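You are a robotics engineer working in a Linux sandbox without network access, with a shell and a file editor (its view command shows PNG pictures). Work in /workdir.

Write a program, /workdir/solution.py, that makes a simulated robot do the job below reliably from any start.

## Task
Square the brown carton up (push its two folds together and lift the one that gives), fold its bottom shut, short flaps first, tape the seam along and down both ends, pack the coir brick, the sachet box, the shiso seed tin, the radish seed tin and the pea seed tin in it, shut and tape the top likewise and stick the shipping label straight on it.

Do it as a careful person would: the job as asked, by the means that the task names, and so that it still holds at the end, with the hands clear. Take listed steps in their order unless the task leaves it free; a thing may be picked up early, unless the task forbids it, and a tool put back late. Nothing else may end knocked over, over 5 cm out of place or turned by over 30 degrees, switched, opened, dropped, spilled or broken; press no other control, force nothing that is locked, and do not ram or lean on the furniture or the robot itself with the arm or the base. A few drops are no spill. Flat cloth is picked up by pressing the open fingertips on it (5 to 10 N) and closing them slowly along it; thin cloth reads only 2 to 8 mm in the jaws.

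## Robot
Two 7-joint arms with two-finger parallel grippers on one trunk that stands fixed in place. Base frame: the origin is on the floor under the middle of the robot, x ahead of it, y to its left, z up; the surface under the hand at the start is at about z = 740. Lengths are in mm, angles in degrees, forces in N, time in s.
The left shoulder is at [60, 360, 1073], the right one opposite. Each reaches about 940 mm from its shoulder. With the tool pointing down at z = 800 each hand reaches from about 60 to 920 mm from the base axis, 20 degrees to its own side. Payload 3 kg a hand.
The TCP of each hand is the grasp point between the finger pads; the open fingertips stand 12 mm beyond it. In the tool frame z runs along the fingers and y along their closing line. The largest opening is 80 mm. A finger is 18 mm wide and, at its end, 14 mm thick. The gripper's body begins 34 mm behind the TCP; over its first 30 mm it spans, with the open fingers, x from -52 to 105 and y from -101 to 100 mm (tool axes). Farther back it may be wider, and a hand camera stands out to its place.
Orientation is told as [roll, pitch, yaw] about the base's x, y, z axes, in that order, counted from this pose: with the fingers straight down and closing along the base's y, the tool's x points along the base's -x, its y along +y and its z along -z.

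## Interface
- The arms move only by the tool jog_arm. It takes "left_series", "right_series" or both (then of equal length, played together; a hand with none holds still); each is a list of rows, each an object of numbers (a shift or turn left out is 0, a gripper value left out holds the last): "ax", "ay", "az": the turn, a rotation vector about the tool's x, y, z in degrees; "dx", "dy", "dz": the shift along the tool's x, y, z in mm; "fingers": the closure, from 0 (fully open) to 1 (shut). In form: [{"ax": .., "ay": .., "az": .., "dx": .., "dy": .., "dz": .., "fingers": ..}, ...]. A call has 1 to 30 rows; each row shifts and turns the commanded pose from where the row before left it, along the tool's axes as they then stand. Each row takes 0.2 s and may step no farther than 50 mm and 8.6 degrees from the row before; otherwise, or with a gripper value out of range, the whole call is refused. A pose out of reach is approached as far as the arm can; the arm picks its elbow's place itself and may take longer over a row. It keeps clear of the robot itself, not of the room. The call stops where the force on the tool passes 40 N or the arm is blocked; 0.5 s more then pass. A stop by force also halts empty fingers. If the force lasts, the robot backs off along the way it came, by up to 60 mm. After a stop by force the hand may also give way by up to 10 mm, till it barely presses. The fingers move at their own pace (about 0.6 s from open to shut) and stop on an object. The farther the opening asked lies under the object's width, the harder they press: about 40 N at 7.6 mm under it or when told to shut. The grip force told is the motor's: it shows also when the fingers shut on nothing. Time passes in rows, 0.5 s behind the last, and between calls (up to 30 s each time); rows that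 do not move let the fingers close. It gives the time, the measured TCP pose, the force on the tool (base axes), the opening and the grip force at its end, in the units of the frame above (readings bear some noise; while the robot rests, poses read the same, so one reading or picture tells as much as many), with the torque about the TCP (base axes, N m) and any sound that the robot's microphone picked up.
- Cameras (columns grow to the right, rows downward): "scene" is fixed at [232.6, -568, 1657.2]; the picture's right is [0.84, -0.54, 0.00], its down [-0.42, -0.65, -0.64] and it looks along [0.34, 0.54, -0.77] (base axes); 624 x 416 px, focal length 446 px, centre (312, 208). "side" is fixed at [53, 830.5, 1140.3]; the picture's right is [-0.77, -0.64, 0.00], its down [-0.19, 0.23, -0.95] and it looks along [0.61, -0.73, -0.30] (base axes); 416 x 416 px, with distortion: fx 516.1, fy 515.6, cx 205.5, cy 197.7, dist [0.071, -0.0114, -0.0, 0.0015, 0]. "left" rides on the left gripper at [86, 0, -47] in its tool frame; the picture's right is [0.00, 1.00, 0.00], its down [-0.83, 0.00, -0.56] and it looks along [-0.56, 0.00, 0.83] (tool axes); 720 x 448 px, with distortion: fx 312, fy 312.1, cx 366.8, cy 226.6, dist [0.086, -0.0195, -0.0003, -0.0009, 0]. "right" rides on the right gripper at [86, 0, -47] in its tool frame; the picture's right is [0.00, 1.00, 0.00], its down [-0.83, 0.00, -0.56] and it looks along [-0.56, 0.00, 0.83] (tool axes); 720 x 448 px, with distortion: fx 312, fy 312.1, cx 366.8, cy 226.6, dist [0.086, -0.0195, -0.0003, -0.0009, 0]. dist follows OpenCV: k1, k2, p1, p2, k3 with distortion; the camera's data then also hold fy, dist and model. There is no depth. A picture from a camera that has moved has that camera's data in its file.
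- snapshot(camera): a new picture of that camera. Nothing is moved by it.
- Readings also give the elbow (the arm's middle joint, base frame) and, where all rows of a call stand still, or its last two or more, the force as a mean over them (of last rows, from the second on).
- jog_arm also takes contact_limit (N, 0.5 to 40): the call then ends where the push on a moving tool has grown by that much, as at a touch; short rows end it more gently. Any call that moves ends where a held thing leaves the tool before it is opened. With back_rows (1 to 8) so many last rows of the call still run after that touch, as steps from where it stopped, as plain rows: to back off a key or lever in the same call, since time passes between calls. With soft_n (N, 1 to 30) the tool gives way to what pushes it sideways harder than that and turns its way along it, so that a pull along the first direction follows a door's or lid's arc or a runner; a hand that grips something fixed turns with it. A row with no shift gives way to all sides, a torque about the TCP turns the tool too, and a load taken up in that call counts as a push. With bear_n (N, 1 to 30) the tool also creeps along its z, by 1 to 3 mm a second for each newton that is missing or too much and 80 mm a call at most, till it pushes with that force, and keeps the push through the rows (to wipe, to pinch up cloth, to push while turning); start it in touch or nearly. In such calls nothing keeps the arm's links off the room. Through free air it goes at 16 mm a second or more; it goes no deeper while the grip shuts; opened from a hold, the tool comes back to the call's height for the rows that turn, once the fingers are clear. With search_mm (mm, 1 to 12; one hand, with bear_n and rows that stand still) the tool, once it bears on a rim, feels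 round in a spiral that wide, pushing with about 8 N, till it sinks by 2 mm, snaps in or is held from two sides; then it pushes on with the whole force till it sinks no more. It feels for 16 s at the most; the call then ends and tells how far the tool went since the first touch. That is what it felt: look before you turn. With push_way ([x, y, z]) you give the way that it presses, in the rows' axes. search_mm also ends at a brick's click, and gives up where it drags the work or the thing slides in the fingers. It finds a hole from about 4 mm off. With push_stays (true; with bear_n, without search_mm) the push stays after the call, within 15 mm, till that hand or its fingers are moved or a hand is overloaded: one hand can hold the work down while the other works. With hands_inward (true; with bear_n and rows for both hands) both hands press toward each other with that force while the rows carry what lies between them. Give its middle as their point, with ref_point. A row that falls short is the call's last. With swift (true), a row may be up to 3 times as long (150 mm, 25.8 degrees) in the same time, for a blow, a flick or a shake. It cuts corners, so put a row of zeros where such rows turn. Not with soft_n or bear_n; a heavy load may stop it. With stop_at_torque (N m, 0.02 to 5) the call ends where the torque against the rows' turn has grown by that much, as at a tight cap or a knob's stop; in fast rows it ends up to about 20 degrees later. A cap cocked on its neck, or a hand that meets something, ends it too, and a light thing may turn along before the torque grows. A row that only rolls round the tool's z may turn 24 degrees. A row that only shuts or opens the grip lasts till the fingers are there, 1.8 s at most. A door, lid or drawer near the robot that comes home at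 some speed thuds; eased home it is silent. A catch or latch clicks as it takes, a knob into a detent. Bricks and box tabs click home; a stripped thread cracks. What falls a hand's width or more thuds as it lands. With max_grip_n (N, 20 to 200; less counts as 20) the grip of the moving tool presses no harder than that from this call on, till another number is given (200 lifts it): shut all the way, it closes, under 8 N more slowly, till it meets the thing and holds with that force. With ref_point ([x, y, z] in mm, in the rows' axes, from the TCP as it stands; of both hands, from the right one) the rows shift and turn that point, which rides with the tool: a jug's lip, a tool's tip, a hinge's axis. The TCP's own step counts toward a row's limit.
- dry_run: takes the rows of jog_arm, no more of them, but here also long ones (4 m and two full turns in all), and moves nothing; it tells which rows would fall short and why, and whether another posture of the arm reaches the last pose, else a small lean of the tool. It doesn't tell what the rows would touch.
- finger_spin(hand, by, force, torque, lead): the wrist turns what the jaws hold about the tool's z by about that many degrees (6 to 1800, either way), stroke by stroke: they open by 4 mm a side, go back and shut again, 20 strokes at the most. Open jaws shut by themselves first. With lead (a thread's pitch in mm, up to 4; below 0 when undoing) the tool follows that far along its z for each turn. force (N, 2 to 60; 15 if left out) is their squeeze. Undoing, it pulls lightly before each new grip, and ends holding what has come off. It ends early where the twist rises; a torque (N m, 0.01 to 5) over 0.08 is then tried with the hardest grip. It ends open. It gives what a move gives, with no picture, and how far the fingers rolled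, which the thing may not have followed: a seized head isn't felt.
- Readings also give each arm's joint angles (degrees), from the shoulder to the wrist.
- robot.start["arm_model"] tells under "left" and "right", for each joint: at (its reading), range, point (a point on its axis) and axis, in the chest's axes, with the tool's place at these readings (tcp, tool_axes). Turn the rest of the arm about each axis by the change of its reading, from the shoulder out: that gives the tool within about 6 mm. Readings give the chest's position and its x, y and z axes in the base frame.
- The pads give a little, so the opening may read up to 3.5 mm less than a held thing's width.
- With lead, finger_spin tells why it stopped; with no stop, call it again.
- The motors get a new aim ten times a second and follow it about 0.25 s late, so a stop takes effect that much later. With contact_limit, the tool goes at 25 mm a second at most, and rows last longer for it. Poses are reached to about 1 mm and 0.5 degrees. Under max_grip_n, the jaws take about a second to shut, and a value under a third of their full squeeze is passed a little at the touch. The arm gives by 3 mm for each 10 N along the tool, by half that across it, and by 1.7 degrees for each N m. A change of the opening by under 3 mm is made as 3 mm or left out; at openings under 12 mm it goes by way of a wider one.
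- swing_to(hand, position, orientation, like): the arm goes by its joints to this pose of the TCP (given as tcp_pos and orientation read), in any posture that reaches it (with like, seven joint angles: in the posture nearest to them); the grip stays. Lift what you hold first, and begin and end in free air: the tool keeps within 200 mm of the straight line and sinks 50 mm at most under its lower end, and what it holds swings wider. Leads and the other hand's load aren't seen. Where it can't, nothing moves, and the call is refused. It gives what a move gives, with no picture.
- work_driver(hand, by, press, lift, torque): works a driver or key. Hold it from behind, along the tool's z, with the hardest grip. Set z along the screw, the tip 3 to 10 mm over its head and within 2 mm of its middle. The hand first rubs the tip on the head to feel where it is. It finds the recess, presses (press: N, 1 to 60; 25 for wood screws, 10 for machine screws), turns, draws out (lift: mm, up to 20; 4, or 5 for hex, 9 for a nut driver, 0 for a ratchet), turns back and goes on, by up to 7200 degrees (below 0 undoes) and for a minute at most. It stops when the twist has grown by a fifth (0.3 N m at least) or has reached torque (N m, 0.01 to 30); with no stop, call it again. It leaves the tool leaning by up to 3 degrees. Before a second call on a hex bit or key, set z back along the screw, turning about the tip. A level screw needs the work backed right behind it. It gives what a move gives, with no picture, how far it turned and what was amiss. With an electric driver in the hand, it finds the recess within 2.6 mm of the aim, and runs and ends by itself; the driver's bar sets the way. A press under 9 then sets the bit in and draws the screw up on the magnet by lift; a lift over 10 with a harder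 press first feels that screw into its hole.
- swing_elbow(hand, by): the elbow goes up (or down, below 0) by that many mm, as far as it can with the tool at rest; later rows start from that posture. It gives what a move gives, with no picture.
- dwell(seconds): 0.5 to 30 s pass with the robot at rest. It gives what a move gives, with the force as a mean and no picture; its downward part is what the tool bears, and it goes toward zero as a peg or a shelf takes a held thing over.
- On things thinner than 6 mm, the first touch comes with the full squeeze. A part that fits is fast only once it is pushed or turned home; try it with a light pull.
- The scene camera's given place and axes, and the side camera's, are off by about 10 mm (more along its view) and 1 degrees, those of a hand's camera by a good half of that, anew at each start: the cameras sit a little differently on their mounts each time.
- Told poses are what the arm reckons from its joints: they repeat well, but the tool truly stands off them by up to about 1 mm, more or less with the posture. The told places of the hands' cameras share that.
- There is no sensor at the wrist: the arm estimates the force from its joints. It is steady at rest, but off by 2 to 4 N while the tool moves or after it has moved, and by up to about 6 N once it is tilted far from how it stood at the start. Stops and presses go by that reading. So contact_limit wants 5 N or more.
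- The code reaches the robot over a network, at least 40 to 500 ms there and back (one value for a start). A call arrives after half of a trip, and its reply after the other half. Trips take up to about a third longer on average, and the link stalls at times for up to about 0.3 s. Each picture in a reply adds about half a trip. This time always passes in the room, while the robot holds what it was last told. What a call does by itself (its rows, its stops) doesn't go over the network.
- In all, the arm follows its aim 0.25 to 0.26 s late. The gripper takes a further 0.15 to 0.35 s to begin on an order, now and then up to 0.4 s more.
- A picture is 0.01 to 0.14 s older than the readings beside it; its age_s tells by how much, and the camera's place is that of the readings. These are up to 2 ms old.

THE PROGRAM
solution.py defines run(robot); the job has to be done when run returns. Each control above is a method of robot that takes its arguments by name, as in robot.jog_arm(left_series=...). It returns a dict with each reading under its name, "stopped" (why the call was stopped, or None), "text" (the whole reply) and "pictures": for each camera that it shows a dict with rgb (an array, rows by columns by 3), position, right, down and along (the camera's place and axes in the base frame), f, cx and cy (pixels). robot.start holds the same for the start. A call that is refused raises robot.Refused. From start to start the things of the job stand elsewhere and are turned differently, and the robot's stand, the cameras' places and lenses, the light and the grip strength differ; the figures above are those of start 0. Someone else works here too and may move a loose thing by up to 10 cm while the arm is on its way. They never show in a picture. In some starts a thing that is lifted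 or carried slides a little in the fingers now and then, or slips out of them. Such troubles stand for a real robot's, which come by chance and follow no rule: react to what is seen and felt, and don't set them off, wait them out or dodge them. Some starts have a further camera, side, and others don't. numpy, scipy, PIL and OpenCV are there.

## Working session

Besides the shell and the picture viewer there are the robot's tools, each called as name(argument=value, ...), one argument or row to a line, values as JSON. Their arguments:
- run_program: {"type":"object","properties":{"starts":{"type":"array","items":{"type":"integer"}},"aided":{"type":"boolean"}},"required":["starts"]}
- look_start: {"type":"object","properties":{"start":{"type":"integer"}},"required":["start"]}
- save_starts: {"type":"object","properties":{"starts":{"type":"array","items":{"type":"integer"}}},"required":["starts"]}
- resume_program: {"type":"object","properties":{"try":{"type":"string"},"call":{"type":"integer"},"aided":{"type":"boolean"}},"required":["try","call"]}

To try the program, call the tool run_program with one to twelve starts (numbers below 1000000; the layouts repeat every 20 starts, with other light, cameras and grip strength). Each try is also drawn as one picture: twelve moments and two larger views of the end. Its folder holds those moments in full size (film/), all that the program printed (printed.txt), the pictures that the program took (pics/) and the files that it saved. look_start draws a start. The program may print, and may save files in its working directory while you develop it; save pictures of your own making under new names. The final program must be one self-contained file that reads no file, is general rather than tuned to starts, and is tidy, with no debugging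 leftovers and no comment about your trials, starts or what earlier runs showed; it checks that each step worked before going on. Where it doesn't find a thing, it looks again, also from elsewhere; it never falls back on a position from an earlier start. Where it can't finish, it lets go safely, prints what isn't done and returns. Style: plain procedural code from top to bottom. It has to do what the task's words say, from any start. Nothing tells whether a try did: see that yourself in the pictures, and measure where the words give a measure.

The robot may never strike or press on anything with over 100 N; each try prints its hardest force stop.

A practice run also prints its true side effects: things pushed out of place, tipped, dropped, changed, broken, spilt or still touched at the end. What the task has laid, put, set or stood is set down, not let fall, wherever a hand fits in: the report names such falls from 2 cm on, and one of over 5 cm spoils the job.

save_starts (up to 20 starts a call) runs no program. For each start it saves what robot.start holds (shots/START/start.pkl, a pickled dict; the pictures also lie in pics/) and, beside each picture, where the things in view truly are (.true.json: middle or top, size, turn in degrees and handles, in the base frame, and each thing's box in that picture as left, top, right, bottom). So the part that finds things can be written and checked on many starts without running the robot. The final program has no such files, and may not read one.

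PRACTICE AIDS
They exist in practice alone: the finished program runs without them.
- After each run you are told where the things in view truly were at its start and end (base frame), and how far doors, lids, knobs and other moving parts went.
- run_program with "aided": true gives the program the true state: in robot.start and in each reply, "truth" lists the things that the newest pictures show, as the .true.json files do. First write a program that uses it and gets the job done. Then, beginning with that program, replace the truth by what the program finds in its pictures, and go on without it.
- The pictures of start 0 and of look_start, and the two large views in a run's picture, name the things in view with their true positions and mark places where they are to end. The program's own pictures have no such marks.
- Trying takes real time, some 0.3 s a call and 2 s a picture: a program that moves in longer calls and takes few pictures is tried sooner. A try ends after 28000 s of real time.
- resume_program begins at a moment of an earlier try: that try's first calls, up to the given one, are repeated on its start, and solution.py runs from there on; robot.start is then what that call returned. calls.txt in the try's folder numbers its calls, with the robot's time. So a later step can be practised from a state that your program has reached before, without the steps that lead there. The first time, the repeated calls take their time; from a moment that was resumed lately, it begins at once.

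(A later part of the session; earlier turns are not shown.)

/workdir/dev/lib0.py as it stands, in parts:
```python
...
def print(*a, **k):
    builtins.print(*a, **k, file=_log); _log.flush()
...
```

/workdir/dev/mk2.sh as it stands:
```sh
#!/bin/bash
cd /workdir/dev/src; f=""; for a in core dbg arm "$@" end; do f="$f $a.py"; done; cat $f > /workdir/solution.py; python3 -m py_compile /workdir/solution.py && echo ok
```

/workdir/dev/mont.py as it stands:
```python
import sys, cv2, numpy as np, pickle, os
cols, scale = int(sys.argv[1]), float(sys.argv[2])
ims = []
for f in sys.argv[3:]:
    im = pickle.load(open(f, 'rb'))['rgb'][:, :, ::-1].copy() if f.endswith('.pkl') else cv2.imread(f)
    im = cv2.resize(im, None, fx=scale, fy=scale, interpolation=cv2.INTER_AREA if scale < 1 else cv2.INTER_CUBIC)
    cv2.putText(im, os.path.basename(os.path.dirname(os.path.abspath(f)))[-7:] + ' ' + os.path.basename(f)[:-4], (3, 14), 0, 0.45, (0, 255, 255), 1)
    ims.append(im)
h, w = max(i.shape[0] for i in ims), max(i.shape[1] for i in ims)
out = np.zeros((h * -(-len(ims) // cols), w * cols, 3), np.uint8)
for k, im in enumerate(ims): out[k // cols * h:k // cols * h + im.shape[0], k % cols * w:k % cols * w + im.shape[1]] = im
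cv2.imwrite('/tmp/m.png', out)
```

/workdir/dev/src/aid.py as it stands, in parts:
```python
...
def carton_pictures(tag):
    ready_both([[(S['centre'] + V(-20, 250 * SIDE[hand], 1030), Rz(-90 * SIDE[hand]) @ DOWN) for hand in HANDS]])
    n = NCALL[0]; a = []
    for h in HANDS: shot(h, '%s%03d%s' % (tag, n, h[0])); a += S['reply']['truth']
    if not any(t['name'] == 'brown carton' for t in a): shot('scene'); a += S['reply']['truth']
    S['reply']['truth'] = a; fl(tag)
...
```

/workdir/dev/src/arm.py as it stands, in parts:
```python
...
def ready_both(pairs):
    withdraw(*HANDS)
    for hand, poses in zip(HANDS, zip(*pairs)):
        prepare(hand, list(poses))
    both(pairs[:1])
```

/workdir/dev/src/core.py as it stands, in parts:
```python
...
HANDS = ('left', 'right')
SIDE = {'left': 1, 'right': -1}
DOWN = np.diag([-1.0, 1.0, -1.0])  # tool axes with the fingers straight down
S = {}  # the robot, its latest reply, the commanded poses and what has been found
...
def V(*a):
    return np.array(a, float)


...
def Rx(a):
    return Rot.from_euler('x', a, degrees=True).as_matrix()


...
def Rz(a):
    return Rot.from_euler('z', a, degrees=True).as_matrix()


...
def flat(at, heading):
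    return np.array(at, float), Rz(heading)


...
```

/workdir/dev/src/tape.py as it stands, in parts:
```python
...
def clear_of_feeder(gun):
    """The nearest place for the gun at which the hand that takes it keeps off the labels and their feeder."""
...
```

View /workdir/runs/093_start5/film.png

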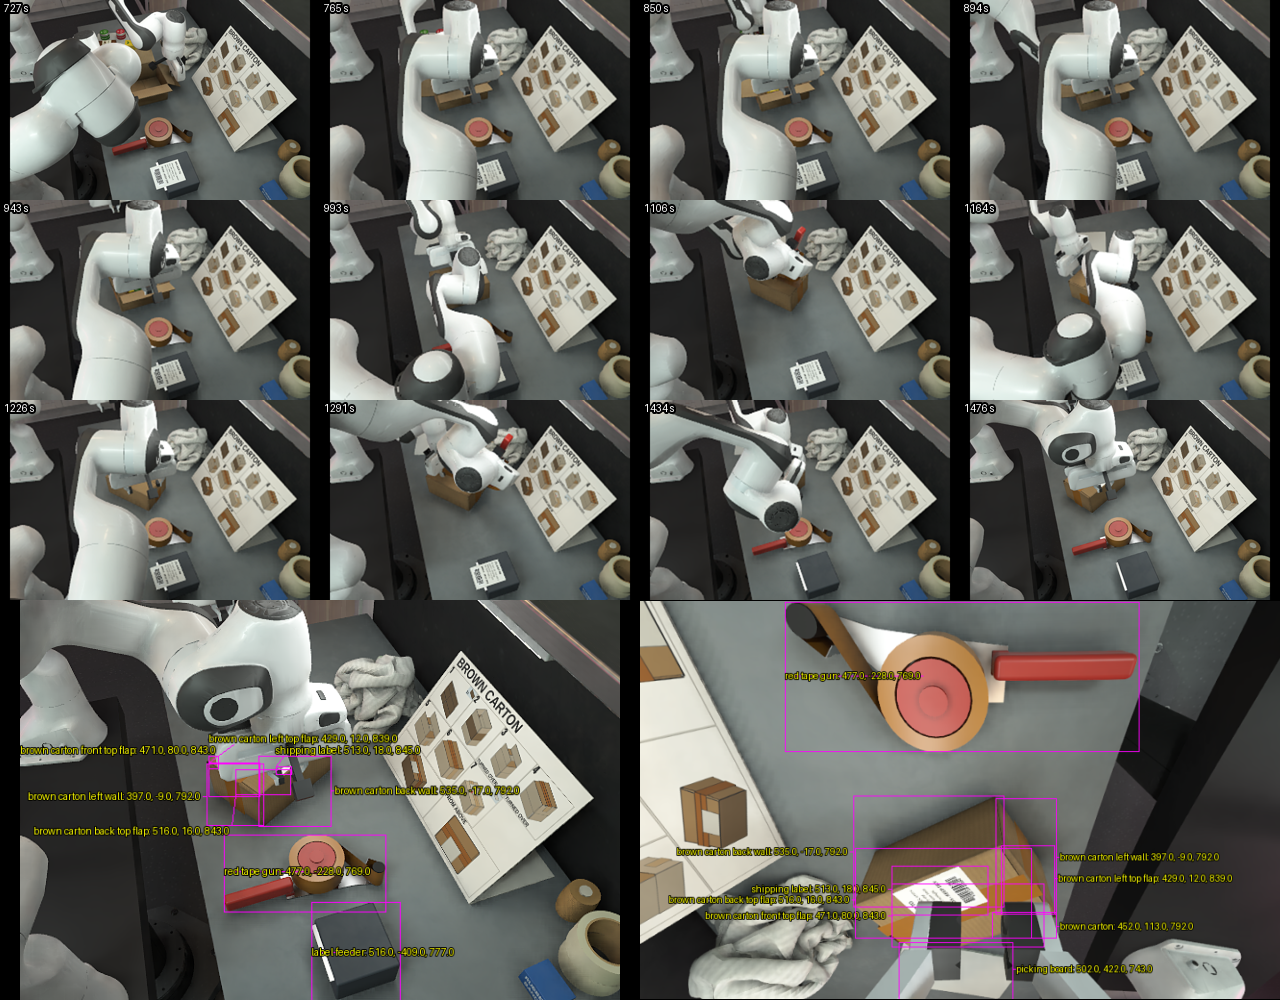

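```bash
cd /workdir/runs/091_start5; ls *.pkl | tr '\n' ' '; python3 ../../dev/mont.py 3 0.62 $(ls sheet*[lr].pkl | head -2) $(ls tube*l.pkl) $(ls tube*r.pkl) $(ls box*l.pkl | head -4) $(ls end*l.pkl) ../093_start5/box454l.pkl ../093_start5/box600r.pkl ../093_start5/box632l.pkl
```

```text
back226.pkl back347.pkl box087l.pkl box087r.pkl box102l.pkl box102r.pkl box121l.pkl box121r.pkl box141l.pkl box141r.pkl box157l.pkl box157r.pkl box240l.pkl box240r.pkl box259l.pkl box259r.pkl box280l.pkl box280r.pkl box298l.pkl box298r.pkl box361l.pkl box361r.pkl box379l.pkl box379r.pkl box421l.pkl box421r.pkl box436l.pkl box436r.pkl box454l.pkl box454r.pkl box559l.pkl box559r.pkl box574l.pkl box574r.pkl box590l.pkl box590r.pkl end403l.pkl end403r.pkl good461.pkl good480.pkl good502.pkl good521.pkl good540.pkl grip191.pkl grip318.pkl gun164.pkl gun175.pkl gun302.pkl gunnear186.pkl gunnear313.pkl held467.pkl held486.pkl held508.pkl held527.pkl held546.pkl hold178.pkl hold305.pkl in475.pkl in494.pkl in516.pkl in535.pkl in554.pkl near195.pkl near322.pkl peek_carry070l.pkl peek_carry070r.pkl peek_carry390l.pkl peek_carry390r.pkl peek_carry408l.pkl peek_carry408r.pkl peek_drag033l.pkl peek_drag033r.pkl peek_flaps092l.pkl peek_flaps092r.pkl peek_flaps110l.pkl peek_flaps110r.pkl peek_flaps126l.pkl peek_flaps126r.pkl peek_flaps426l.pkl peek_flaps426r.pkl peek_flaps444l.pkl peek_flaps444r.pkl peek_flaps564l.pkl peek_flaps564r.pkl peek_flaps579l.pkl peek_flaps579r.pkl peek_flaps595l.pkl peek_flaps595r.pkl peek_sheet048l.pkl peek_sheet048r.pkl peek_swivel146l.pkl peek_swivel146r.pkl peek_swivel247l.pkl peek_swivel247r.pkl peek_swivel268l.pkl peek_swivel268r.pkl peek_swivel287l.pkl peek_swivel287r.pkl peek_swivel368l.pkl peek_swivel368r.pkl scene.pkl sheet028l.pkl sheet028r.pkl sheet043l.pkl sheet043r.pkl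 state133.pkl state234.pkl state24.pkl state275.pkl state355.pkl state399.pkl state417.pkl state450.pkl state555.pkl state61.pkl state80.pkl stop_left.pkl stop_right.pkl stop_scene.pkl stop_side.pkl sv0l.pkl sv0r.pkl sv1l.pkl sv1r.pkl sv2l.pkl sv2r.pkl sv3l.pkl sv3r.pkl sv4l.pkl sv4r.pkl sv5l.pkl sv5r.pkl tape232.pkl tape353.pkl tube065l.pkl tube065r.pkl wall233.pkl wall354.pkl 
```

View /tmp/m.png

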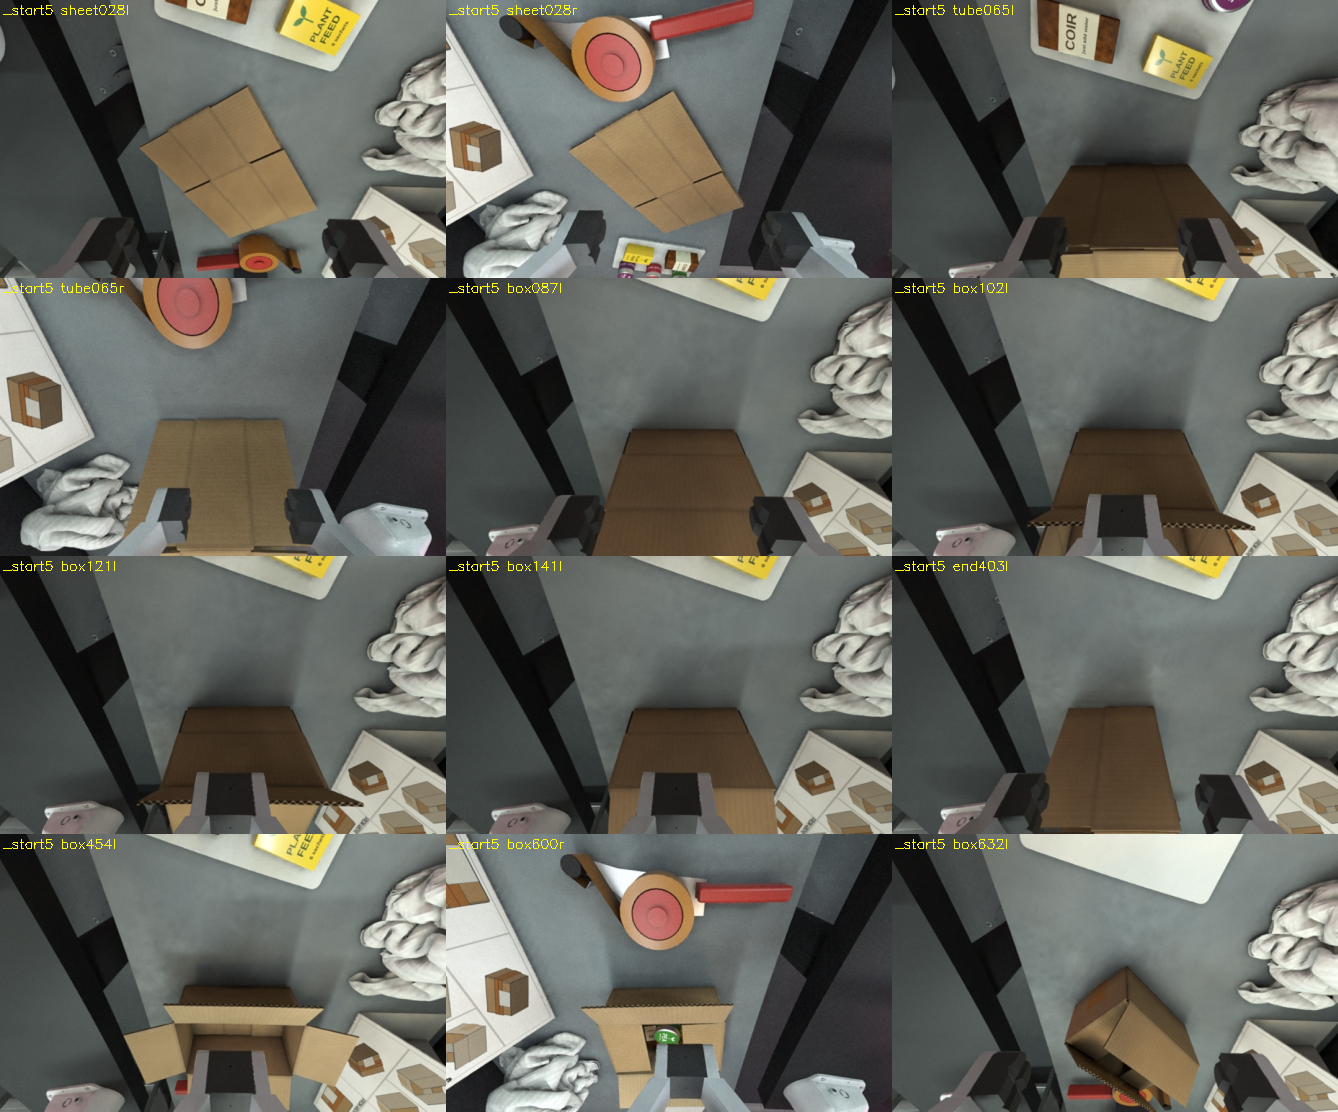

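```bash
cd /workdir/runs/091_start5; python3 ../../dev/mont.py 3 0.62 sv0l.pkl sv0r.pkl scene.pkl gun164.pkl gunnear186.pkl grip191.pkl near195.pkl hold178.pkl tape232.pkl wall233.pkl ../093_start5/good461.pkl ../093_start5/held467.pkl $(ls ../093_start5/in*.pkl | head -3)
```

```text
(no output)
```

View /tmp/m.png

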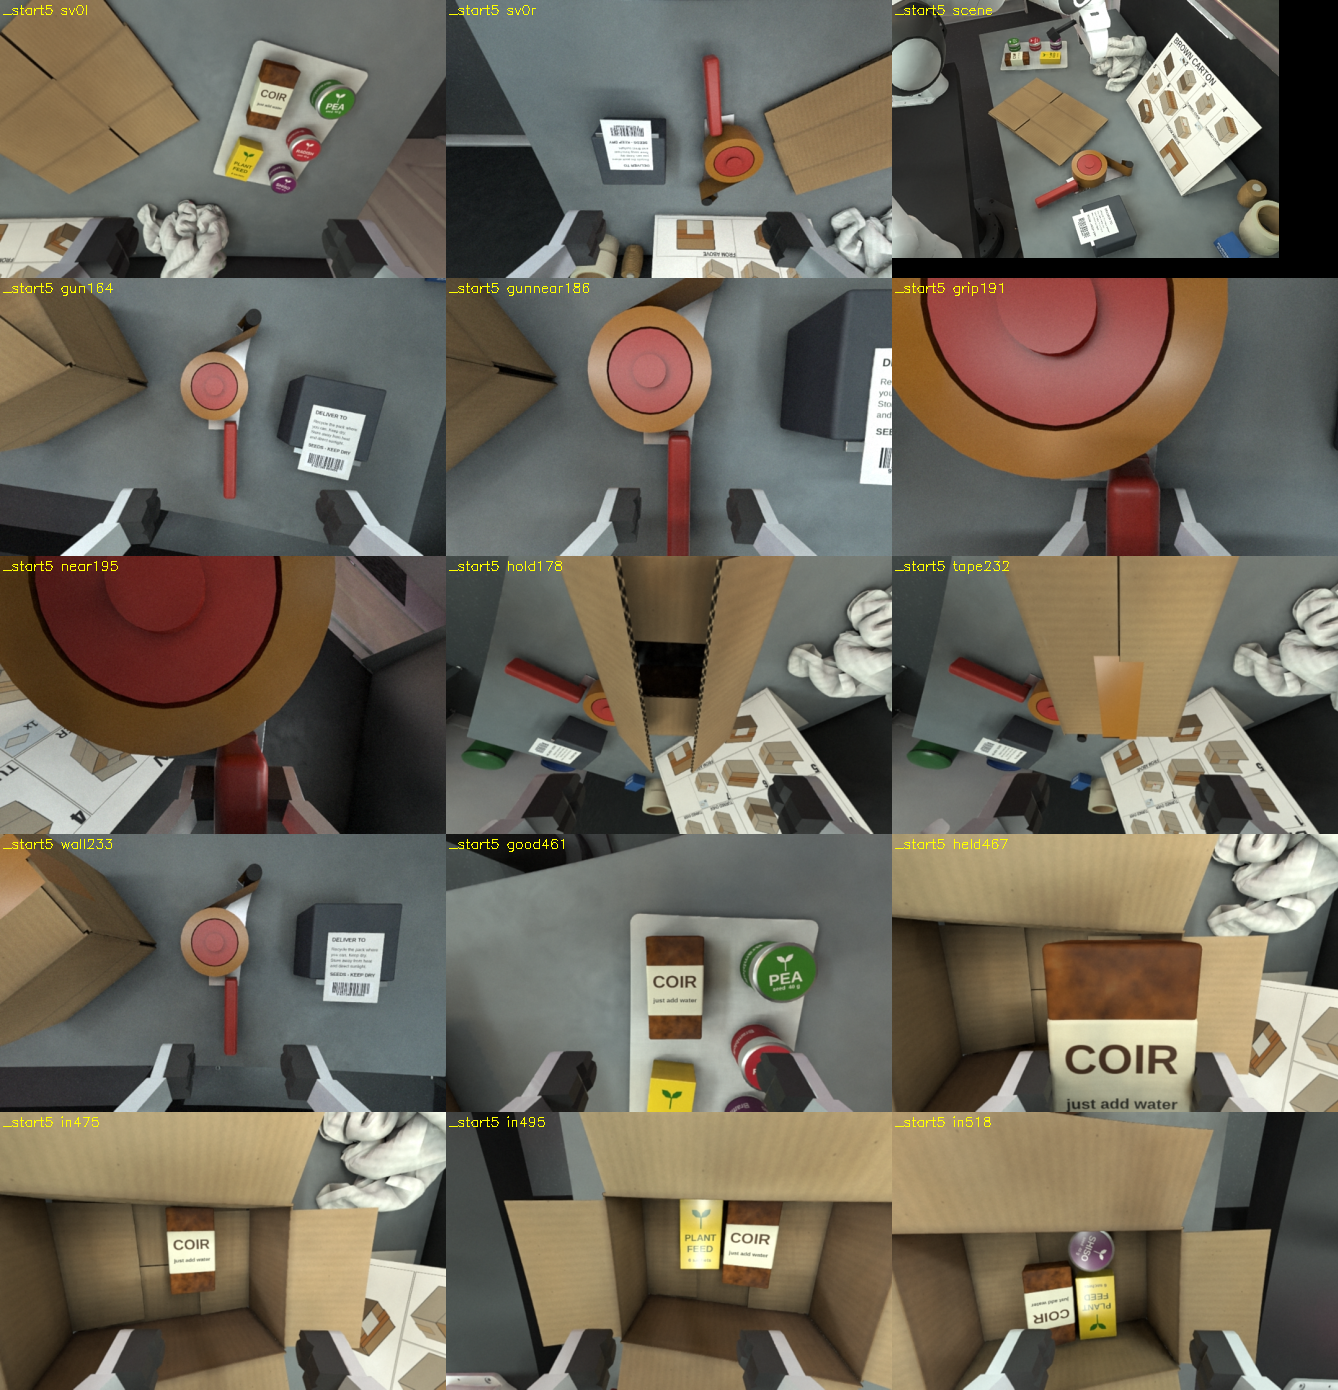

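```bash
cd /workdir/dev; cat > k20.py <<'E'
exec(open('off2.py').read())
A = pickle.load(open('truth_all.pkl', 'rb'))
for s in range(20):
    t = A[s] if isinstance(A[s], dict) else {x['name']: x for x in A[s]}
    g, l, b, c = t['red tape gun'], t['shipping label'], t['picking board'], t['brown carton']
    S['label'] = V(*l['centre']); gun = flat(V(*g['centre']), g['yaw']); m = clear_of_feeder(gun)
    print(s, 'label', l['centre'][:2], l['yaw'], 'gun', gun[0][:2] - S['label'][:2], g['yaw'], 'move', m and (m[0] - gun[0])[:2], 'board', b['centre'][:2], b['yaw'], 'carton', c['centre'][:2], c['yaw'])
E
python3 k20.py
```

```text
Traceback (most recent call last):
  File "/workdir/dev/k20.py", line 5, in <module>
    g, l, b, c = t['red tape gun'], t['shipping label'], t['picking board'], t['brown carton']
                 ~^^^^^^^^^^^^^^^^
KeyError: 'red tape gun'
```

```bash
cd /workdir/dev; sed -i "s/    g, l, b, c = /    if len({'red tape gun', 'shipping label', 'picking board', 'brown carton'} - set(t)): print(s, 'missing', {'red tape gun', 'shipping label', 'picking board', 'brown carton'} - set(t)); continue\n    g, l, b, c = /" k20.py; python3 k20.py
```

```text
0 missing {'red tape gun'}
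1 missing {'red tape gun'}
2 label [523.0, -452.0] -92.0 gun [-23. 162.] 13.0 move [-12.  16.] board [527.0, 363.0] -156.0 carton [405.0, 29.0] -69.0
3 missing {'red tape gun', 'picking board'}
4 missing {'red tape gun', 'picking board'}
5 label [483.0, -409.0] -90.0 gun [ 15. 173.] 11.0 move [-15.  20.] board [502.0, 422.0] 74.0 carton [425.0, 116.0] -59.0
6 missing {'red tape gun'}
7 missing {'red tape gun'}
8 missing {'red tape gun'}
9 missing {'red tape gun', 'picking board'}
10 missing {'picking board'}
11 label [660.0, -506.0] -94.0 gun [-53. 183.] 13.0 move None board [645.0, 305.0] 95.0 carton [582.0, 53.0] -95.0
12 missing {'red tape gun'}
13 missing {'red tape gun'}
14 missing {'red tape gun'}
15 missing {'red tape gun'}
16 missing {'red tape gun'}
17 missing {'brown carton'}
18 missing {'picking board'}
19 missing {'red tape gun'}
```

```bash
cd /workdir/dev/src; python3 - <<'E'
s = open('aid.py').read()
s = s.replace("ready_both([[(S['centre'] + V(-20, 250 * SIDE[hand], 1030), Rz(-90 * SIDE[hand]) @ DOWN) for hand in HANDS]])",
 "ready_both([[(S['centre'] + V(-20, 230 * SIDE[hand], 1075), Rx(-20 * SIDE[hand]) @ Rz(-90 * SIDE[hand]) @ DOWN) for hand in HANDS]])")
open('aid.py', 'w').write(s)
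E
cd ..; python3 - <<'E'
exec(open('off2.py').read())
print((Rx(-20) @ Rz(-90) @ DOWN).round(2).tolist())
E
cd src; ../mk2.sh square carry flaps tape pack label aid job
```

```text
[[-0.0, 1.0, 0.0], [0.94, 0.0, -0.34], [-0.34, -0.0, -0.94]]
ok
```

run_program(
  starts=[22,27,30,33,34,39],
  aided=true,
)

```text
start 22: the program ran to its end; ended at 75 s after 56 calls; force stops 1, the hardest at 40 N; side effects: none; picture: runs/094_start22/film.png
truly, at the start (base frame, mm): brown carton middle [405.0, 29.0, 742.0], turned -69.0 degrees; coir brick middle [598.0, 317.0, 763.0], turned -153.0 degrees; brown carton inside top [363.0, 13.0, 818.0], turned -69.0 degrees; sachet box middle [541.0, 445.0, 761.0], turned -160.0 degrees; shiso seed tin middle [446.0, 427.0, 766.0], turned -164.0 degrees; radish seed tin middle [484.0, 343.0, 766.0], turned -154.0 degrees; pea seed tin middle [521.0, 259.0, 766.0], turned -144.0 degrees; shipping label middle [523.0, -452.0, 815.0], turned -92.0 degrees; picking board middle [528.0, 362.0, 743.0], turned -156.0 degrees; carton leaflet middle [828.0, -190.0, 873.0], turned -86.0 degrees; brown carton left top flap middle [472.0, 92.0, 748.0], turned to 0.0 degrees (shut 90.0, open 0.0); brown carton back top flap middle [541.0, -80.0, 751.0], turned to 0.0 degrees (shut 90.0, open 0.0); brown carton left wall middle [393.0, 62.0, 748.0], turned to 2.0 degrees (shut 90.0, open 0.0); red tape gun middle [500.0, -290.0, 769.0], turned 13.0 degrees; brown carton front top flap middle [488.0, 60.0, 742.0], turned to 0.0 degrees (shut 90.0, open 0.0); brown carton right wall middle [471.0, -144.0, 744.0], turned to 2.0 degrees (shut 90.0, open 0.0)
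truly, at the end (base frame, mm): coir brick middle [598.0, 317.0, 763.0], turned -153.0 degrees; brown carton inside top [491.0, 74.0, 818.0], turned -90.0 degrees; shiso seed tin middle [446.0, 427.0, 766.0], turned -164.0 degrees; radish seed tin middle [484.0, 343.0, 766.0], turned -154.0 degrees; pea seed tin middle [521.0, 259.0, 766.0], turned -144.0 degrees; shipping label middle [523.0, -452.0, 815.0], turned -92.0 degrees; red tape gun middle [500.0, -290.0, 769.0], turned 13.0 degrees; brown carton left wall middle [536.0, 109.0, 748.0], turned to 2.0 degrees (shut 90.0, open 0.0); brown carton right bottom flap middle [451.0, -112.0, 744.0], turned to 0.0 degrees (shut 90.0, open 0.0); brown carton left top flap middle [621.0, 109.0, 748.0], turned to 0.0 degrees (shut 90.0, open 0.0); brown carton back wall middle [536.0, -76.0, 751.0], turned to 178.0 degrees (shut 90.0, open 0.0); brown carton left bottom flap middle [451.0, 109.0, 748.0], turned to 0.0 degrees (shut 90.0, open 0.0); brown carton back bottom flap middle [447.0, -76.0, 751.0], turned to 0.0 degrees (shut 90.0, open 0.0); brown carton back top flap middle [625.0, -76.0, 751.0], turned to 0.0 degrees (shut 90.0, open 0.0); brown carton front top flap middle [625.0, 74.0, 742.0], turned to 0.1 degrees (shut 90.0, open 0.0); brown carton front bottom flap middle [447.0, 73.0, 742.0], turned to 0.1 degrees (shut 90.0, open 0.0)
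truly, parts that move: brown carton left top flap turns from 90 (shut) to 0 (open) degrees: 0 at the start, 0 to 0 on the way, 0 at the end; brown carton back top flap turns from 90 (shut) to 0 (open) degrees: 0 at the start, 0 to 0 on the way, 0 at the end; brown carton left wall turns from 90 (shut) to 0 (open) degrees: 2 at the start, 2 to 2 on the way, 2 at the end; brown carton front top flap turns from 90 (shut) to 0 (open) degrees: 0 at the start, 0 to 0.1 on the way, 0.1 at the end; brown carton right wall turns from 90 (shut) to 0 (open) degrees: 2 at the start, 2 to 2 on the way, 2 at the end; brown carton right bottom flap turns from 90 (shut) to 0 (open) degrees: -0 at the start, -0 to -0 on the way, 0 at the end; brown carton back bottom flap turns from 90 (shut) to 0 (open) degrees: 0 at the start, 0 to 0 on the way, 0 at the end; brown carton back wall turns from 90 (shut) to 0 (open) degrees: 178 at the start, 178 to 178 on the way, 178 at the end

start 27: the program ran to its end; ended at 287 s after 178 calls; force stops 0; side effects: none; picture: runs/094_start27/film.png
truly, at the start (base frame, mm): brown carton middle [410.0, 105.0, 742.0], turned -90.0 degrees; coir brick middle [385.0, 419.0, 763.0], turned 76.0 degrees; brown carton inside top [365.0, 105.0, 818.0], turned -90.0 degrees; sachet box middle [519.0, 379.0, 761.0], turned 69.0 degrees; shiso seed tin middle [567.0, 463.0, 766.0], turned 65.0 degrees; radish seed tin middle [479.0, 489.0, 766.0], turned 75.0 degrees; pea seed tin middle [391.0, 515.0, 766.0], turned 85.0 degrees; shipping label middle [472.0, -400.0, 815.0], turned -90.0 degrees; brown carton front top flap middle [499.0, 105.0, 742.0], turned to 0.0 degrees (shut 90.0, open 0.0); brown carton left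 top flap middle [495.0, 140.0, 748.0], turned to 0.0 degrees (shut 90.0, open 0.0); brown carton left wall middle [410.0, 140.0, 748.0], turned to 2.0 degrees (shut 90.0, open 0.0); brown carton back top flap middle [499.0, -45.0, 751.0], turned to 0.0 degrees (shut 90.0, open 0.0); brown carton back wall middle [410.0, -45.0, 751.0], turned to 178.0 degrees (shut 90.0, open 0.0); picking board middle [465.0, 443.0, 743.0], turned 73.0 degrees; brown carton left bottom flap middle [325.0, 140.0, 748.0], turned to 0.0 degrees (shut 90.0, open 0.0); brown carton front bottom flap middle [321.0, 105.0, 742.0], turned to 0.0 degrees (shut 90.0, open 0.0)
truly, at the end (base frame, mm): brown carton middle [546.0, 87.0, 866.0], turned 130.0 degrees; coir brick middle [385.0, 419.0, 763.0], turned 76.0 degrees; brown carton inside top [488.0, 38.0, 911.0], turned 130.0 degrees; sachet box middle [519.0, 379.0, 761.0], turned 69.0 degrees; shiso seed tin middle [567.0, 463.0, 766.0], turned 65.0 degrees; radish seed tin middle [479.0, 489.0, 766.0], turned 75.0 degrees; pea seed tin middle [391.0, 515.0, 766.0], turned 85.0 degrees; shipping label middle [472.0, -400.0, 815.0], turned -90.0 degrees; red tape gun middle [455.0, -250.0, 769.0], turned 10.0 degrees; label feeder middle [505.0, -400.0, 777.0], turned -90.0 degrees; brown carton right bottom flap middle [437.0, 96.0, 914.0], turned to 88.6 degrees (shut 90.0, open 0.0); brown carton front bottom flap middle [525.0, 69.0, 943.0], turned to 47.0 degrees (shut 90.0, open 0.0); brown carton right wall middle [413.0, 126.0, 866.0], turned to 87.4 degrees (shut 90.0, open 0.0); brown carton back bottom flap middle [445.0, 11.0, 944.0], turned to 45.3 degrees (shut 90.0, open 0.0); brown carton back wall middle [425.0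, -7.0, 866.0], turned to 92.6 degrees (shut 90.0, open 0.0); brown carton back top flap middle [425.0, -6.0, 778.0], turned to 0.7 degrees (shut 90.0, open 0.0)
truly, parts that move: brown carton front top flap turns from 90 (shut) to 0 (open) degrees: 0 at the start, 0 to 1.3 on the way, 1.1 at the end; brown carton left top flap turns from 90 (shut) to 0 (open) degrees: 0 at the start, 0 to 0 on the way, 0 at the end; brown carton left wall turns from 90 (shut) to 0 (open) degrees: 2 at the start, 2 to 135 on the way, 87.4 at the end; brown carton back top flap turns from 90 (shut) to 0 (open) degrees: 0 at the start, -0.1 to 0.8 on the way, 0.7 at the end; brown carton back wall turns from 90 (shut) to 0 (open) degrees: 178 at the start, 45 to 178 on the way, 92.6 at the end; brown carton left bottom flap turns from 90 (shut) to 0 (open) degrees: 0 at the start, 0 to 152.3 on the way, 88.6 at the end; brown carton front bottom flap turns from 90 (shut) to 0 (open) degrees: 0 at the start, -89.5 to 86.5 on the way, 47 at the end; brown carton back bottom flap turns from 90 (shut) to 0 (open) degrees: 0 at the start, -88.7 to 84.7 on the way, 45.3 at the end

start 30: the program ran to its end; ended at 169 s after 107 calls; force stops 0; side effects: none; picture: runs/094_start30/film.png
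truly, at the start (base frame, mm): brown carton middle [648.0, 204.0, 742.0], turned -78.0 degrees; coir brick middle [548.0, 431.0, 763.0], turned 103.0 degrees; brown carton inside top [604.0, 195.0, 818.0], turned -78.0 degrees; sachet box middle [686.0, 456.0, 761.0], turned 96.0 degrees; shiso seed tin middle [691.0, 553.0, 766.0], turned 92.0 degrees; radish seed tin middle [600.0, 536.0, 766.0], turned 102.0 degrees; pea seed tin middle [510.0, 520.0, 766.0], turned 112.0 degrees; shipping label middle [700.0, -362.0, 815.0], turned -85.0 degrees; brown carton back bottom flap middle [592.0, 39.0, 751.0], turned to 0.0 degrees (shut 90.0, open 0.0); brown carton right bottom flap middle [603.0, 6.0, 744.0], turned to -0.0 degrees (shut 90.0, open 0.0); brown carton front bottom flap middle [561.0, 186.0, 742.0], turned to 0.0 degrees (shut 90.0, open 0.0); brown carton back wall middle [679.0, 58.0, 751.0], turned to 178.0 degrees (shut 90.0, open 0.0); brown carton left bottom flap middle [557.0, 221.0, 748.0], turned to 0.0 degrees (shut 90.0, open 0.0); red tape gun middle [620.0, -154.0, 769.0], turned 10.0 degrees; brown carton left wall middle [640.0, 239.0, 748.0], turned to 2.0 degrees (shut 90.0, open 0.0); brown carton back top flap middle [766.0, 76.0, 751.0], turned to 0.0 degrees (shut 90.0, open 0.0)
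truly, at the end (base frame, mm): brown carton middle [627.0, 195.0, 866.0], turned -180.0 degrees; coir brick middle [548.0, 431.0, 763.0], turned 103.0 degrees; brown carton inside top [628.0, 118.0, 911.0], turned -180.0 degrees; sachet box middle [686.0, 456.0, 761.0], turned 96.0 degrees; shiso seed tin middle [691.0, 553.0, 766.0], turned 92.0 degrees; radish seed tin middle [600.0, 536.0, 766.0], turned 102.0 degrees; pea seed tin middle [510.0, 520.0, 766.0], turned 112.0 degrees; shipping label middle [700.0, -362.0, 815.0], turned -85.0 degrees; brown carton right bottom flap middle [515.0, 118.0, 951.0], turned to 0.1 degrees (shut 90.0, open 0.0); brown carton left bottom flap middle [739.0, 119.0, 951.0], turned to 0.0 degrees (shut 90.0, open 0.0); brown carton right wall middle [515.0, 117.0, 866.0], turned to 89.3 degrees (shut 90.0, open 0.0); brown carton left wall middle [739.0, 119.0, 866.0], turned to 89.3 degrees (shut 90.0, open 0.0); brown carton front bottom flap middle [627.0, 224.0, 942.0], turned to -49.7 degrees (shut 90.0, open 0.0); brown carton back bottom flap middle [627.0, 13.0, 942.0], turned to -48.7 degrees (shut 90.0, open 0.0); brown carton back wall middle [627.0, 41.0, 866.0], turned to 90.7 degrees (shut 90.0, open 0.0); brown carton left top flap middle [739.0, 119.0, 782.0], turned to 0.0 degrees (shut 90.0, open 0.0)
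truly, parts that move: brown carton back bottom flap turns from 90 (shut) to 0 (open) degrees: 0 at the start, -87.2 to 0 on the way, -48.7 at the end; brown carton right bottom flap turns from 90 (shut) to 0 (open) degrees: -0 at the start, -0 to 0.1 on the way, 0.1 at the end; brown carton front bottom flap turns from 90 (shut) to 0 (open) degrees: 0 at the start, -88.8 to 0.1 on the way, -49.7 at the end; brown carton back wall turns from 90 (shut) to 0 (open) degrees: 178 at the start, 45 to 178 on the way, 90.7 at the end; brown carton left bottom flap turns from 90 (shut) to 0 (open) degrees: 0 at the start, 0 to 0 on the way, 0 at the end; brown carton left wall turns from 90 (shut) to 0 (open) degrees: 2 at the start, 2 to 135 on the way, 89.3 at the end; brown carton back top flap turns from 90 (shut) to 0 (open) degrees: 0 at the start, -0.2 to 0 on the way, -0.1 at the end; brown carton left top flap turns from 90 (shut) to 0 (open) degrees: 0 at the start, 0 to 0 on the way, 0 at the end

start 33: the program ran to its end; ended at 313 s after 185 calls; force stops 0; side effects: none; picture: runs/094_start33/film.png
truly, at the start (base frame, mm): brown carton middle [401.0, 47.0, 742.0], turned -98.0 degrees; coir brick middle [395.0, 397.0, 763.0], turned 34.0 degrees; brown carton inside top [357.0, 53.0, 818.0], turned -98.0 degrees; sachet box middle [468.0, 277.0, 761.0], turned 27.0 degrees; shiso seed tin middle [560.0, 307.0, 766.0], turned 23.0 degrees; radish seed tin middle [512.0, 385.0, 766.0], turned 33.0 degrees; pea seed tin middle [464.0, 464.0, 766.0], turned 43.0 degrees; shipping label middle [487.0, -461.0, 815.0], turned -95.0 degrees; picking board middle [471.0, 361.0, 743.0], turned 31.0 degrees; brown carton left top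 flap middle [491.0, 70.0, 748.0], turned to 0.0 degrees (shut 90.0, open 0.0); brown carton front top flap middle [489.0, 34.0, 742.0], turned to 0.0 degrees (shut 90.0, open 0.0); white t-shirt middle [776.0, 180.0, 782.0], its own corners (two of the hem, then the upper outer ends) [[653.0, 178.0, 744.0], [791.0, 200.0, 741.0], [684.0, 54.0, 742.0], [703.0, 242.0, 741.0]], the middle of its top edge [905.0, 150.0, 744.0], 13% lying open; carton leaflet middle [783.0, -227.0, 873.0], turned -96.0 degrees; brown carton back top flap middle [468.0, -114.0, 751.0], turned to 0.0 degrees (shut 90.0, open 0.0); brown carton left wall middle [407.0, 82.0, 748.0], turned to 2.0 degrees (shut 90.0, open 0.0); brown carton back wall middle [380.0, -101.0, 751.0], turned to 178.0 degrees (shut 90.0, open 0.0)
truly, at the end (base frame, mm): brown carton middle [567.0, 22.0, 866.0], turned 130.0 degrees; coir brick middle [395.0, 397.0, 763.0], turned 34.0 degrees; brown carton inside top [508.0, -27.0, 911.0], turned 130.0 degrees; sachet box middle [468.0, 277.0, 761.0], turned 27.0 degrees; shiso seed tin middle [560.0, 307.0, 766.0], turned 23.0 degrees; radish seed tin middle [512.0, 385.0, 766.0], turned 33.0 degrees; pea seed tin middle [464.0, 464.0, 766.0], turned 43.0 degrees; shipping label middle [487.0, -461.0, 815.0], turned -95.0 degrees; red tape gun middle [455.0, -300.0, 769.0], turned 10.0 degrees; brown carton right bottom flap middle [457.0, 31.0, 914.0], turned to 88.5 degrees (shut 90.0, open 0.0); brown carton front bottom flap middle [545.0, 5.0, 944.0], turned to 46.0 degrees (shut 90.0, open 0.0); brown carton right wall middle [434.0, 61.0, 866.0], turned to 87.6 degrees (shut 90.0, open 0.0); label feeder middle [520.0, -463.0, 777.0], turned -95.0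 degrees; brown carton back bottom flap middle [465.0, -54.0, 944.0], turned to 45.0 degrees (shut 90.0, open 0.0); brown carton back wall middle [445.0, -72.0, 866.0], turned to 92.4 degrees (shut 90.0, open 0.0); brown carton back top flap middle [445.0, -71.0, 778.0], turned to 1.1 degrees (shut 90.0, open 0.0)
truly, parts that move: brown carton left top flap turns from 90 (shut) to 0 (open) degrees: 0 at the start, 0 to 0 on the way, 0 at the end; brown carton front top flap turns from 90 (shut) to 0 (open) degrees: 0 at the start, 0 to 1.4 on the way, 1.2 at the end; brown carton back top flap turns from 90 (shut) to 0 (open) degrees: 0 at the start, 0 to 1.2 on the way, 1.1 at the end; brown carton left wall turns from 90 (shut) to 0 (open) degrees: 2 at the start, 2 to 135 on the way, 87.6 at the end; brown carton back wall turns from 90 (shut) to 0 (open) degrees: 178 at the start, 45 to 178 on the way, 92.4 at the end; brown carton left bottom flap turns from 90 (shut) to 0 (open) degrees: 0 at the start, 0 to 150.1 on the way, 88.6 at the end; brown carton back bottom flap turns from 90 (shut) to 0 (open) degrees: 0 at the start, -88.9 to 84.5 on the way, 45 at the end; brown carton right wall turns from 90 (shut) to 0 (open) degrees: 2 at the start, 2 to 135 on the way, 87.6 at the end

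start 34: the program ran to its end; ended at 197 s after 107 calls; force stops 0; side effects: none; picture: runs/094_start34/film.png
truly, at the start (base frame, mm): brown carton middle [580.0, 84.0, 742.0], turned -65.0 degrees; coir brick middle [551.0, 439.0, 763.0], turned 32.0 degrees; brown carton inside top [539.0, 65.0, 818.0], turned -65.0 degrees; sachet box middle [619.0, 317.0, 761.0], turned 25.0 degrees; shiso seed tin middle [712.0, 344.0, 766.0], turned 21.0 degrees; radish seed tin middle [667.0, 425.0, 766.0], turned 31.0 degrees; pea seed tin middle [622.0, 505.0, 766.0], turned 41.0 degrees; shipping label middle [672.0, -456.0, 815.0], turned -99.0 degrees; brown carton back bottom flap middle [561.0, -90.0, 751.0], turned to 0.0 degrees (shut 90.0, open 0.0); brown carton right bottom flap middle [580.0, -120.0, 744.0], turned to -0.0 degrees (shut 90.0, open 0.0); brown carton back wall middle [642.0, -53.0, 751.0], turned to 178.0 degrees (shut 90.0, open 0.0); brown carton front bottom flap middle [499.0, 47.0, 742.0], turned to 0.0 degrees (shut 90.0, open 0.0); brown carton right wall middle [657.0, -85.0, 744.0], turned to 2.0 degrees (shut 90.0, open 0.0); brown carton left bottom flap middle [488.0, 80.0, 748.0], turned to 0.0 degrees (shut 90.0, open 0.0); red tape gun middle [598.0, -289.0, 769.0], turned 10.0 degrees; brown carton left wall middle [565.0, 116.0, 748.0], turned to 2.0 degrees (shut 90.0, open 0.0)
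truly, at the end (base frame, mm): brown carton middle [597.0, 60.0, 866.0], turned -180.0 degrees; coir brick middle [551.0, 439.0, 763.0], turned 32.0 degrees; brown carton inside top [598.0, -17.0, 911.0], turned -180.0 degrees; sachet box middle [619.0, 317.0, 761.0], turned 25.0 degrees; shiso seed tin middle [712.0, 344.0, 766.0], turned 21.0 degrees; radish seed tin middle [667.0, 425.0, 766.0], turned 31.0 degrees; pea seed tin middle [622.0, 505.0, 766.0], turned 41.0 degrees; shipping label middle [672.0, -456.0, 815.0], turned -99.0 degrees; brown carton right bottom flap middle [484.0, -17.0, 951.0], turned to 0.2 degrees (shut 90.0, open 0.0); brown carton left bottom flap middle [708.0, -17.0, 951.0], turned to 0.0 degrees (shut 90.0, open 0.0); brown carton front bottom flap middle [597.0, 89.0, 942.0], turned to -50.0 degrees (shut 90.0, open 0.0); brown carton back bottom flap middle [595.0, -123.0, 942.0], turned to -50.2 degrees (shut 90.0, open 0.0); brown carton right wall middle [484.0, -17.0, 866.0], turned to 88.7 degrees (shut 90.0, open 0.0); brown carton left wall middle [708.0, -17.0, 866.0], turned to 88.7 degrees (shut 90.0, open 0.0); brown carton back wall middle [595.0, -94.0, 866.0], turned to 91.3 degrees (shut 90.0, open 0.0); brown carton right top flap middle [484.0, -17.0, 782.0], turned to 0.1 degrees (shut 90.0, open 0.0)
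truly, parts that move: brown carton back bottom flap turns from 90 (shut) to 0 (open) degrees: 0 at the start, -89 to 0 on the way, -50.2 at the end; brown carton right bottom flap turns from 90 (shut) to 0 (open) degrees: -0 at the start, -0 to 0.2 on the way, 0.2 at the end; brown carton back wall turns from 90 (shut) to 0 (open) degrees: 178 at the start, 45 to 178 on the way, 91.3 at the end; brown carton front bottom flap turns from 90 (shut) to 0 (open) degrees: 0 at the start, -88.8 to 0.1 on the way, -50 at the end; brown carton right wall turns from 90 (shut) to 0 (open) degrees: 2 at the start, 2 to 135 on the way, 88.7 at the end; brown carton left bottom flap turns from 90 (shut) to 0 (open) degrees: 0 at the start, 0 to 0 on the way, 0 at the end; brown carton left wall turns from 90 (shut) to 0 (open) degrees: 2 at the start, 2 to 135 on the way, 88.7 at the end; brown carton left top flap turns from 90 (shut) to 0 (open) degrees: 0 at the start, 0 to 0 on the way, 0 at the end

start 39: the program ran to its end; ended at 62 s after 59 calls; force stops 1, the hardest at 40 N; side effects: none; picture: runs/094_start39/film.png
truly, at the start (base frame, mm): brown carton middle [481.0, 60.0, 742.0], turned -89.0 degrees; coir brick middle [494.0, 397.0, 763.0], turned 44.0 degrees; brown carton inside top [437.0, 60.0, 818.0], turned -89.0 degrees; sachet box middle [585.0, 291.0, 761.0], turned 37.0 degrees; shiso seed tin middle [671.0, 336.0, 766.0], turned 33.0 degrees; radish seed tin middle [611.0, 405.0, 766.0], turned 43.0 degrees; pea seed tin middle [550.0, 475.0, 766.0], turned 53.0 degrees; shipping label middle [572.0, -450.0, 815.0], turned -90.0 degrees; brown carton back wall middle [483.0, -89.0, 751.0], turned to 178.0 degrees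 (shut 90.0, open 0.0); brown carton back top flap middle [571.0, -89.0, 751.0], turned to 0.0 degrees (shut 90.0, open 0.0); brown carton back bottom flap middle [394.0, -90.0, 751.0], turned to 0.0 degrees (shut 90.0, open 0.0); red tape gun middle [528.0, -284.0, 769.0], turned 14.0 degrees; brown carton right bottom flap middle [398.0, -125.0, 744.0], turned to -0.0 degrees (shut 90.0, open 0.0); picking board middle [574.0, 374.0, 743.0], turned 41.0 degrees; brown carton front top flap middle [570.0, 61.0, 742.0], turned to 0.0 degrees (shut 90.0, open 0.0); brown carton left top flap middle [566.0, 96.0, 748.0], turned to 0.0 degrees (shut 90.0, open 0.0)
truly, at the end (base frame, mm): brown carton middle [559.0, 80.0, 742.0], turned -90.0 degrees; coir brick middle [494.0, 397.0, 763.0], turned 44.0 degrees; brown carton inside top [514.0, 80.0, 818.0], turned -90.0 degrees; sachet box middle [585.0, 291.0, 761.0], turned 37.0 degrees; shiso seed tin middle [671.0, 336.0, 766.0], turned 33.0 degrees; radish seed tin middle [611.0, 405.0, 766.0], turned 43.0 degrees; pea seed tin middle [550.0, 475.0, 766.0], turned 53.0 degrees; shipping label middle [572.0, -450.0, 815.0], turned -90.0 degrees; red tape gun middle [528.0, -284.0, 769.0], turned 14.0 degrees; brown carton left wall middle [559.0, 115.0, 748.0], turned to 2.0 degrees (shut 90.0, open 0.0); brown carton left top flap middle [644.0, 115.0, 748.0], turned to 0.0 degrees (shut 90.0, open 0.0); brown carton left bottom flap middle [474.0, 115.0, 748.0], turned to 0.0 degrees (shut 90.0, open 0.0); brown carton back wall middle [559.0, -70.0, 751.0], turned to 178.0 degrees (shut 90.0, open 0.0); brown carton right bottom flap middle [474.0, -105.0, 744.0], turned to 0.0 degrees (shut 90.0, open 0.0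); brown carton back top flap middle [647.0, -70.0, 751.0], turned to 0.0 degrees (shut 90.0, open 0.0); brown carton back bottom flap middle [470.0, -70.0, 751.0], turned to 0.0 degrees (shut 90.0, open 0.0)
truly, parts that move: brown carton back wall turns from 90 (shut) to 0 (open) degrees: 178 at the start, 178 to 178 on the way, 178 at the end; brown carton back top flap turns from 90 (shut) to 0 (open) degrees: 0 at the start, 0 to 0 on the way, 0 at the end; brown carton back bottom flap turns from 90 (shut) to 0 (open) degrees: 0 at the start, 0 to 0 on the way, 0 at the end; brown carton right bottom flap turns from 90 (shut) to 0 (open) degrees: -0 at the start, -0 to -0 on the way, 0 at the end; brown carton front top flap turns from 90 (shut) to 0 (open) degrees: 0 at the start, 0 to 0.1 on the way, 0.1 at the end; brown carton left top flap turns from 90 (shut) to 0 (open) degrees: 0 at the start, 0 to 0 on the way, 0 at the end; brown carton left bottom flap turns from 90 (shut) to 0 (open) degrees: 0 at the start, 0 to 0 on the way, 0 at the end; brown carton front bottom flap turns from 90 (shut) to 0 (open) degrees: 0 at the start, 0 to 0.1 on the way, 0.1 at the end
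```

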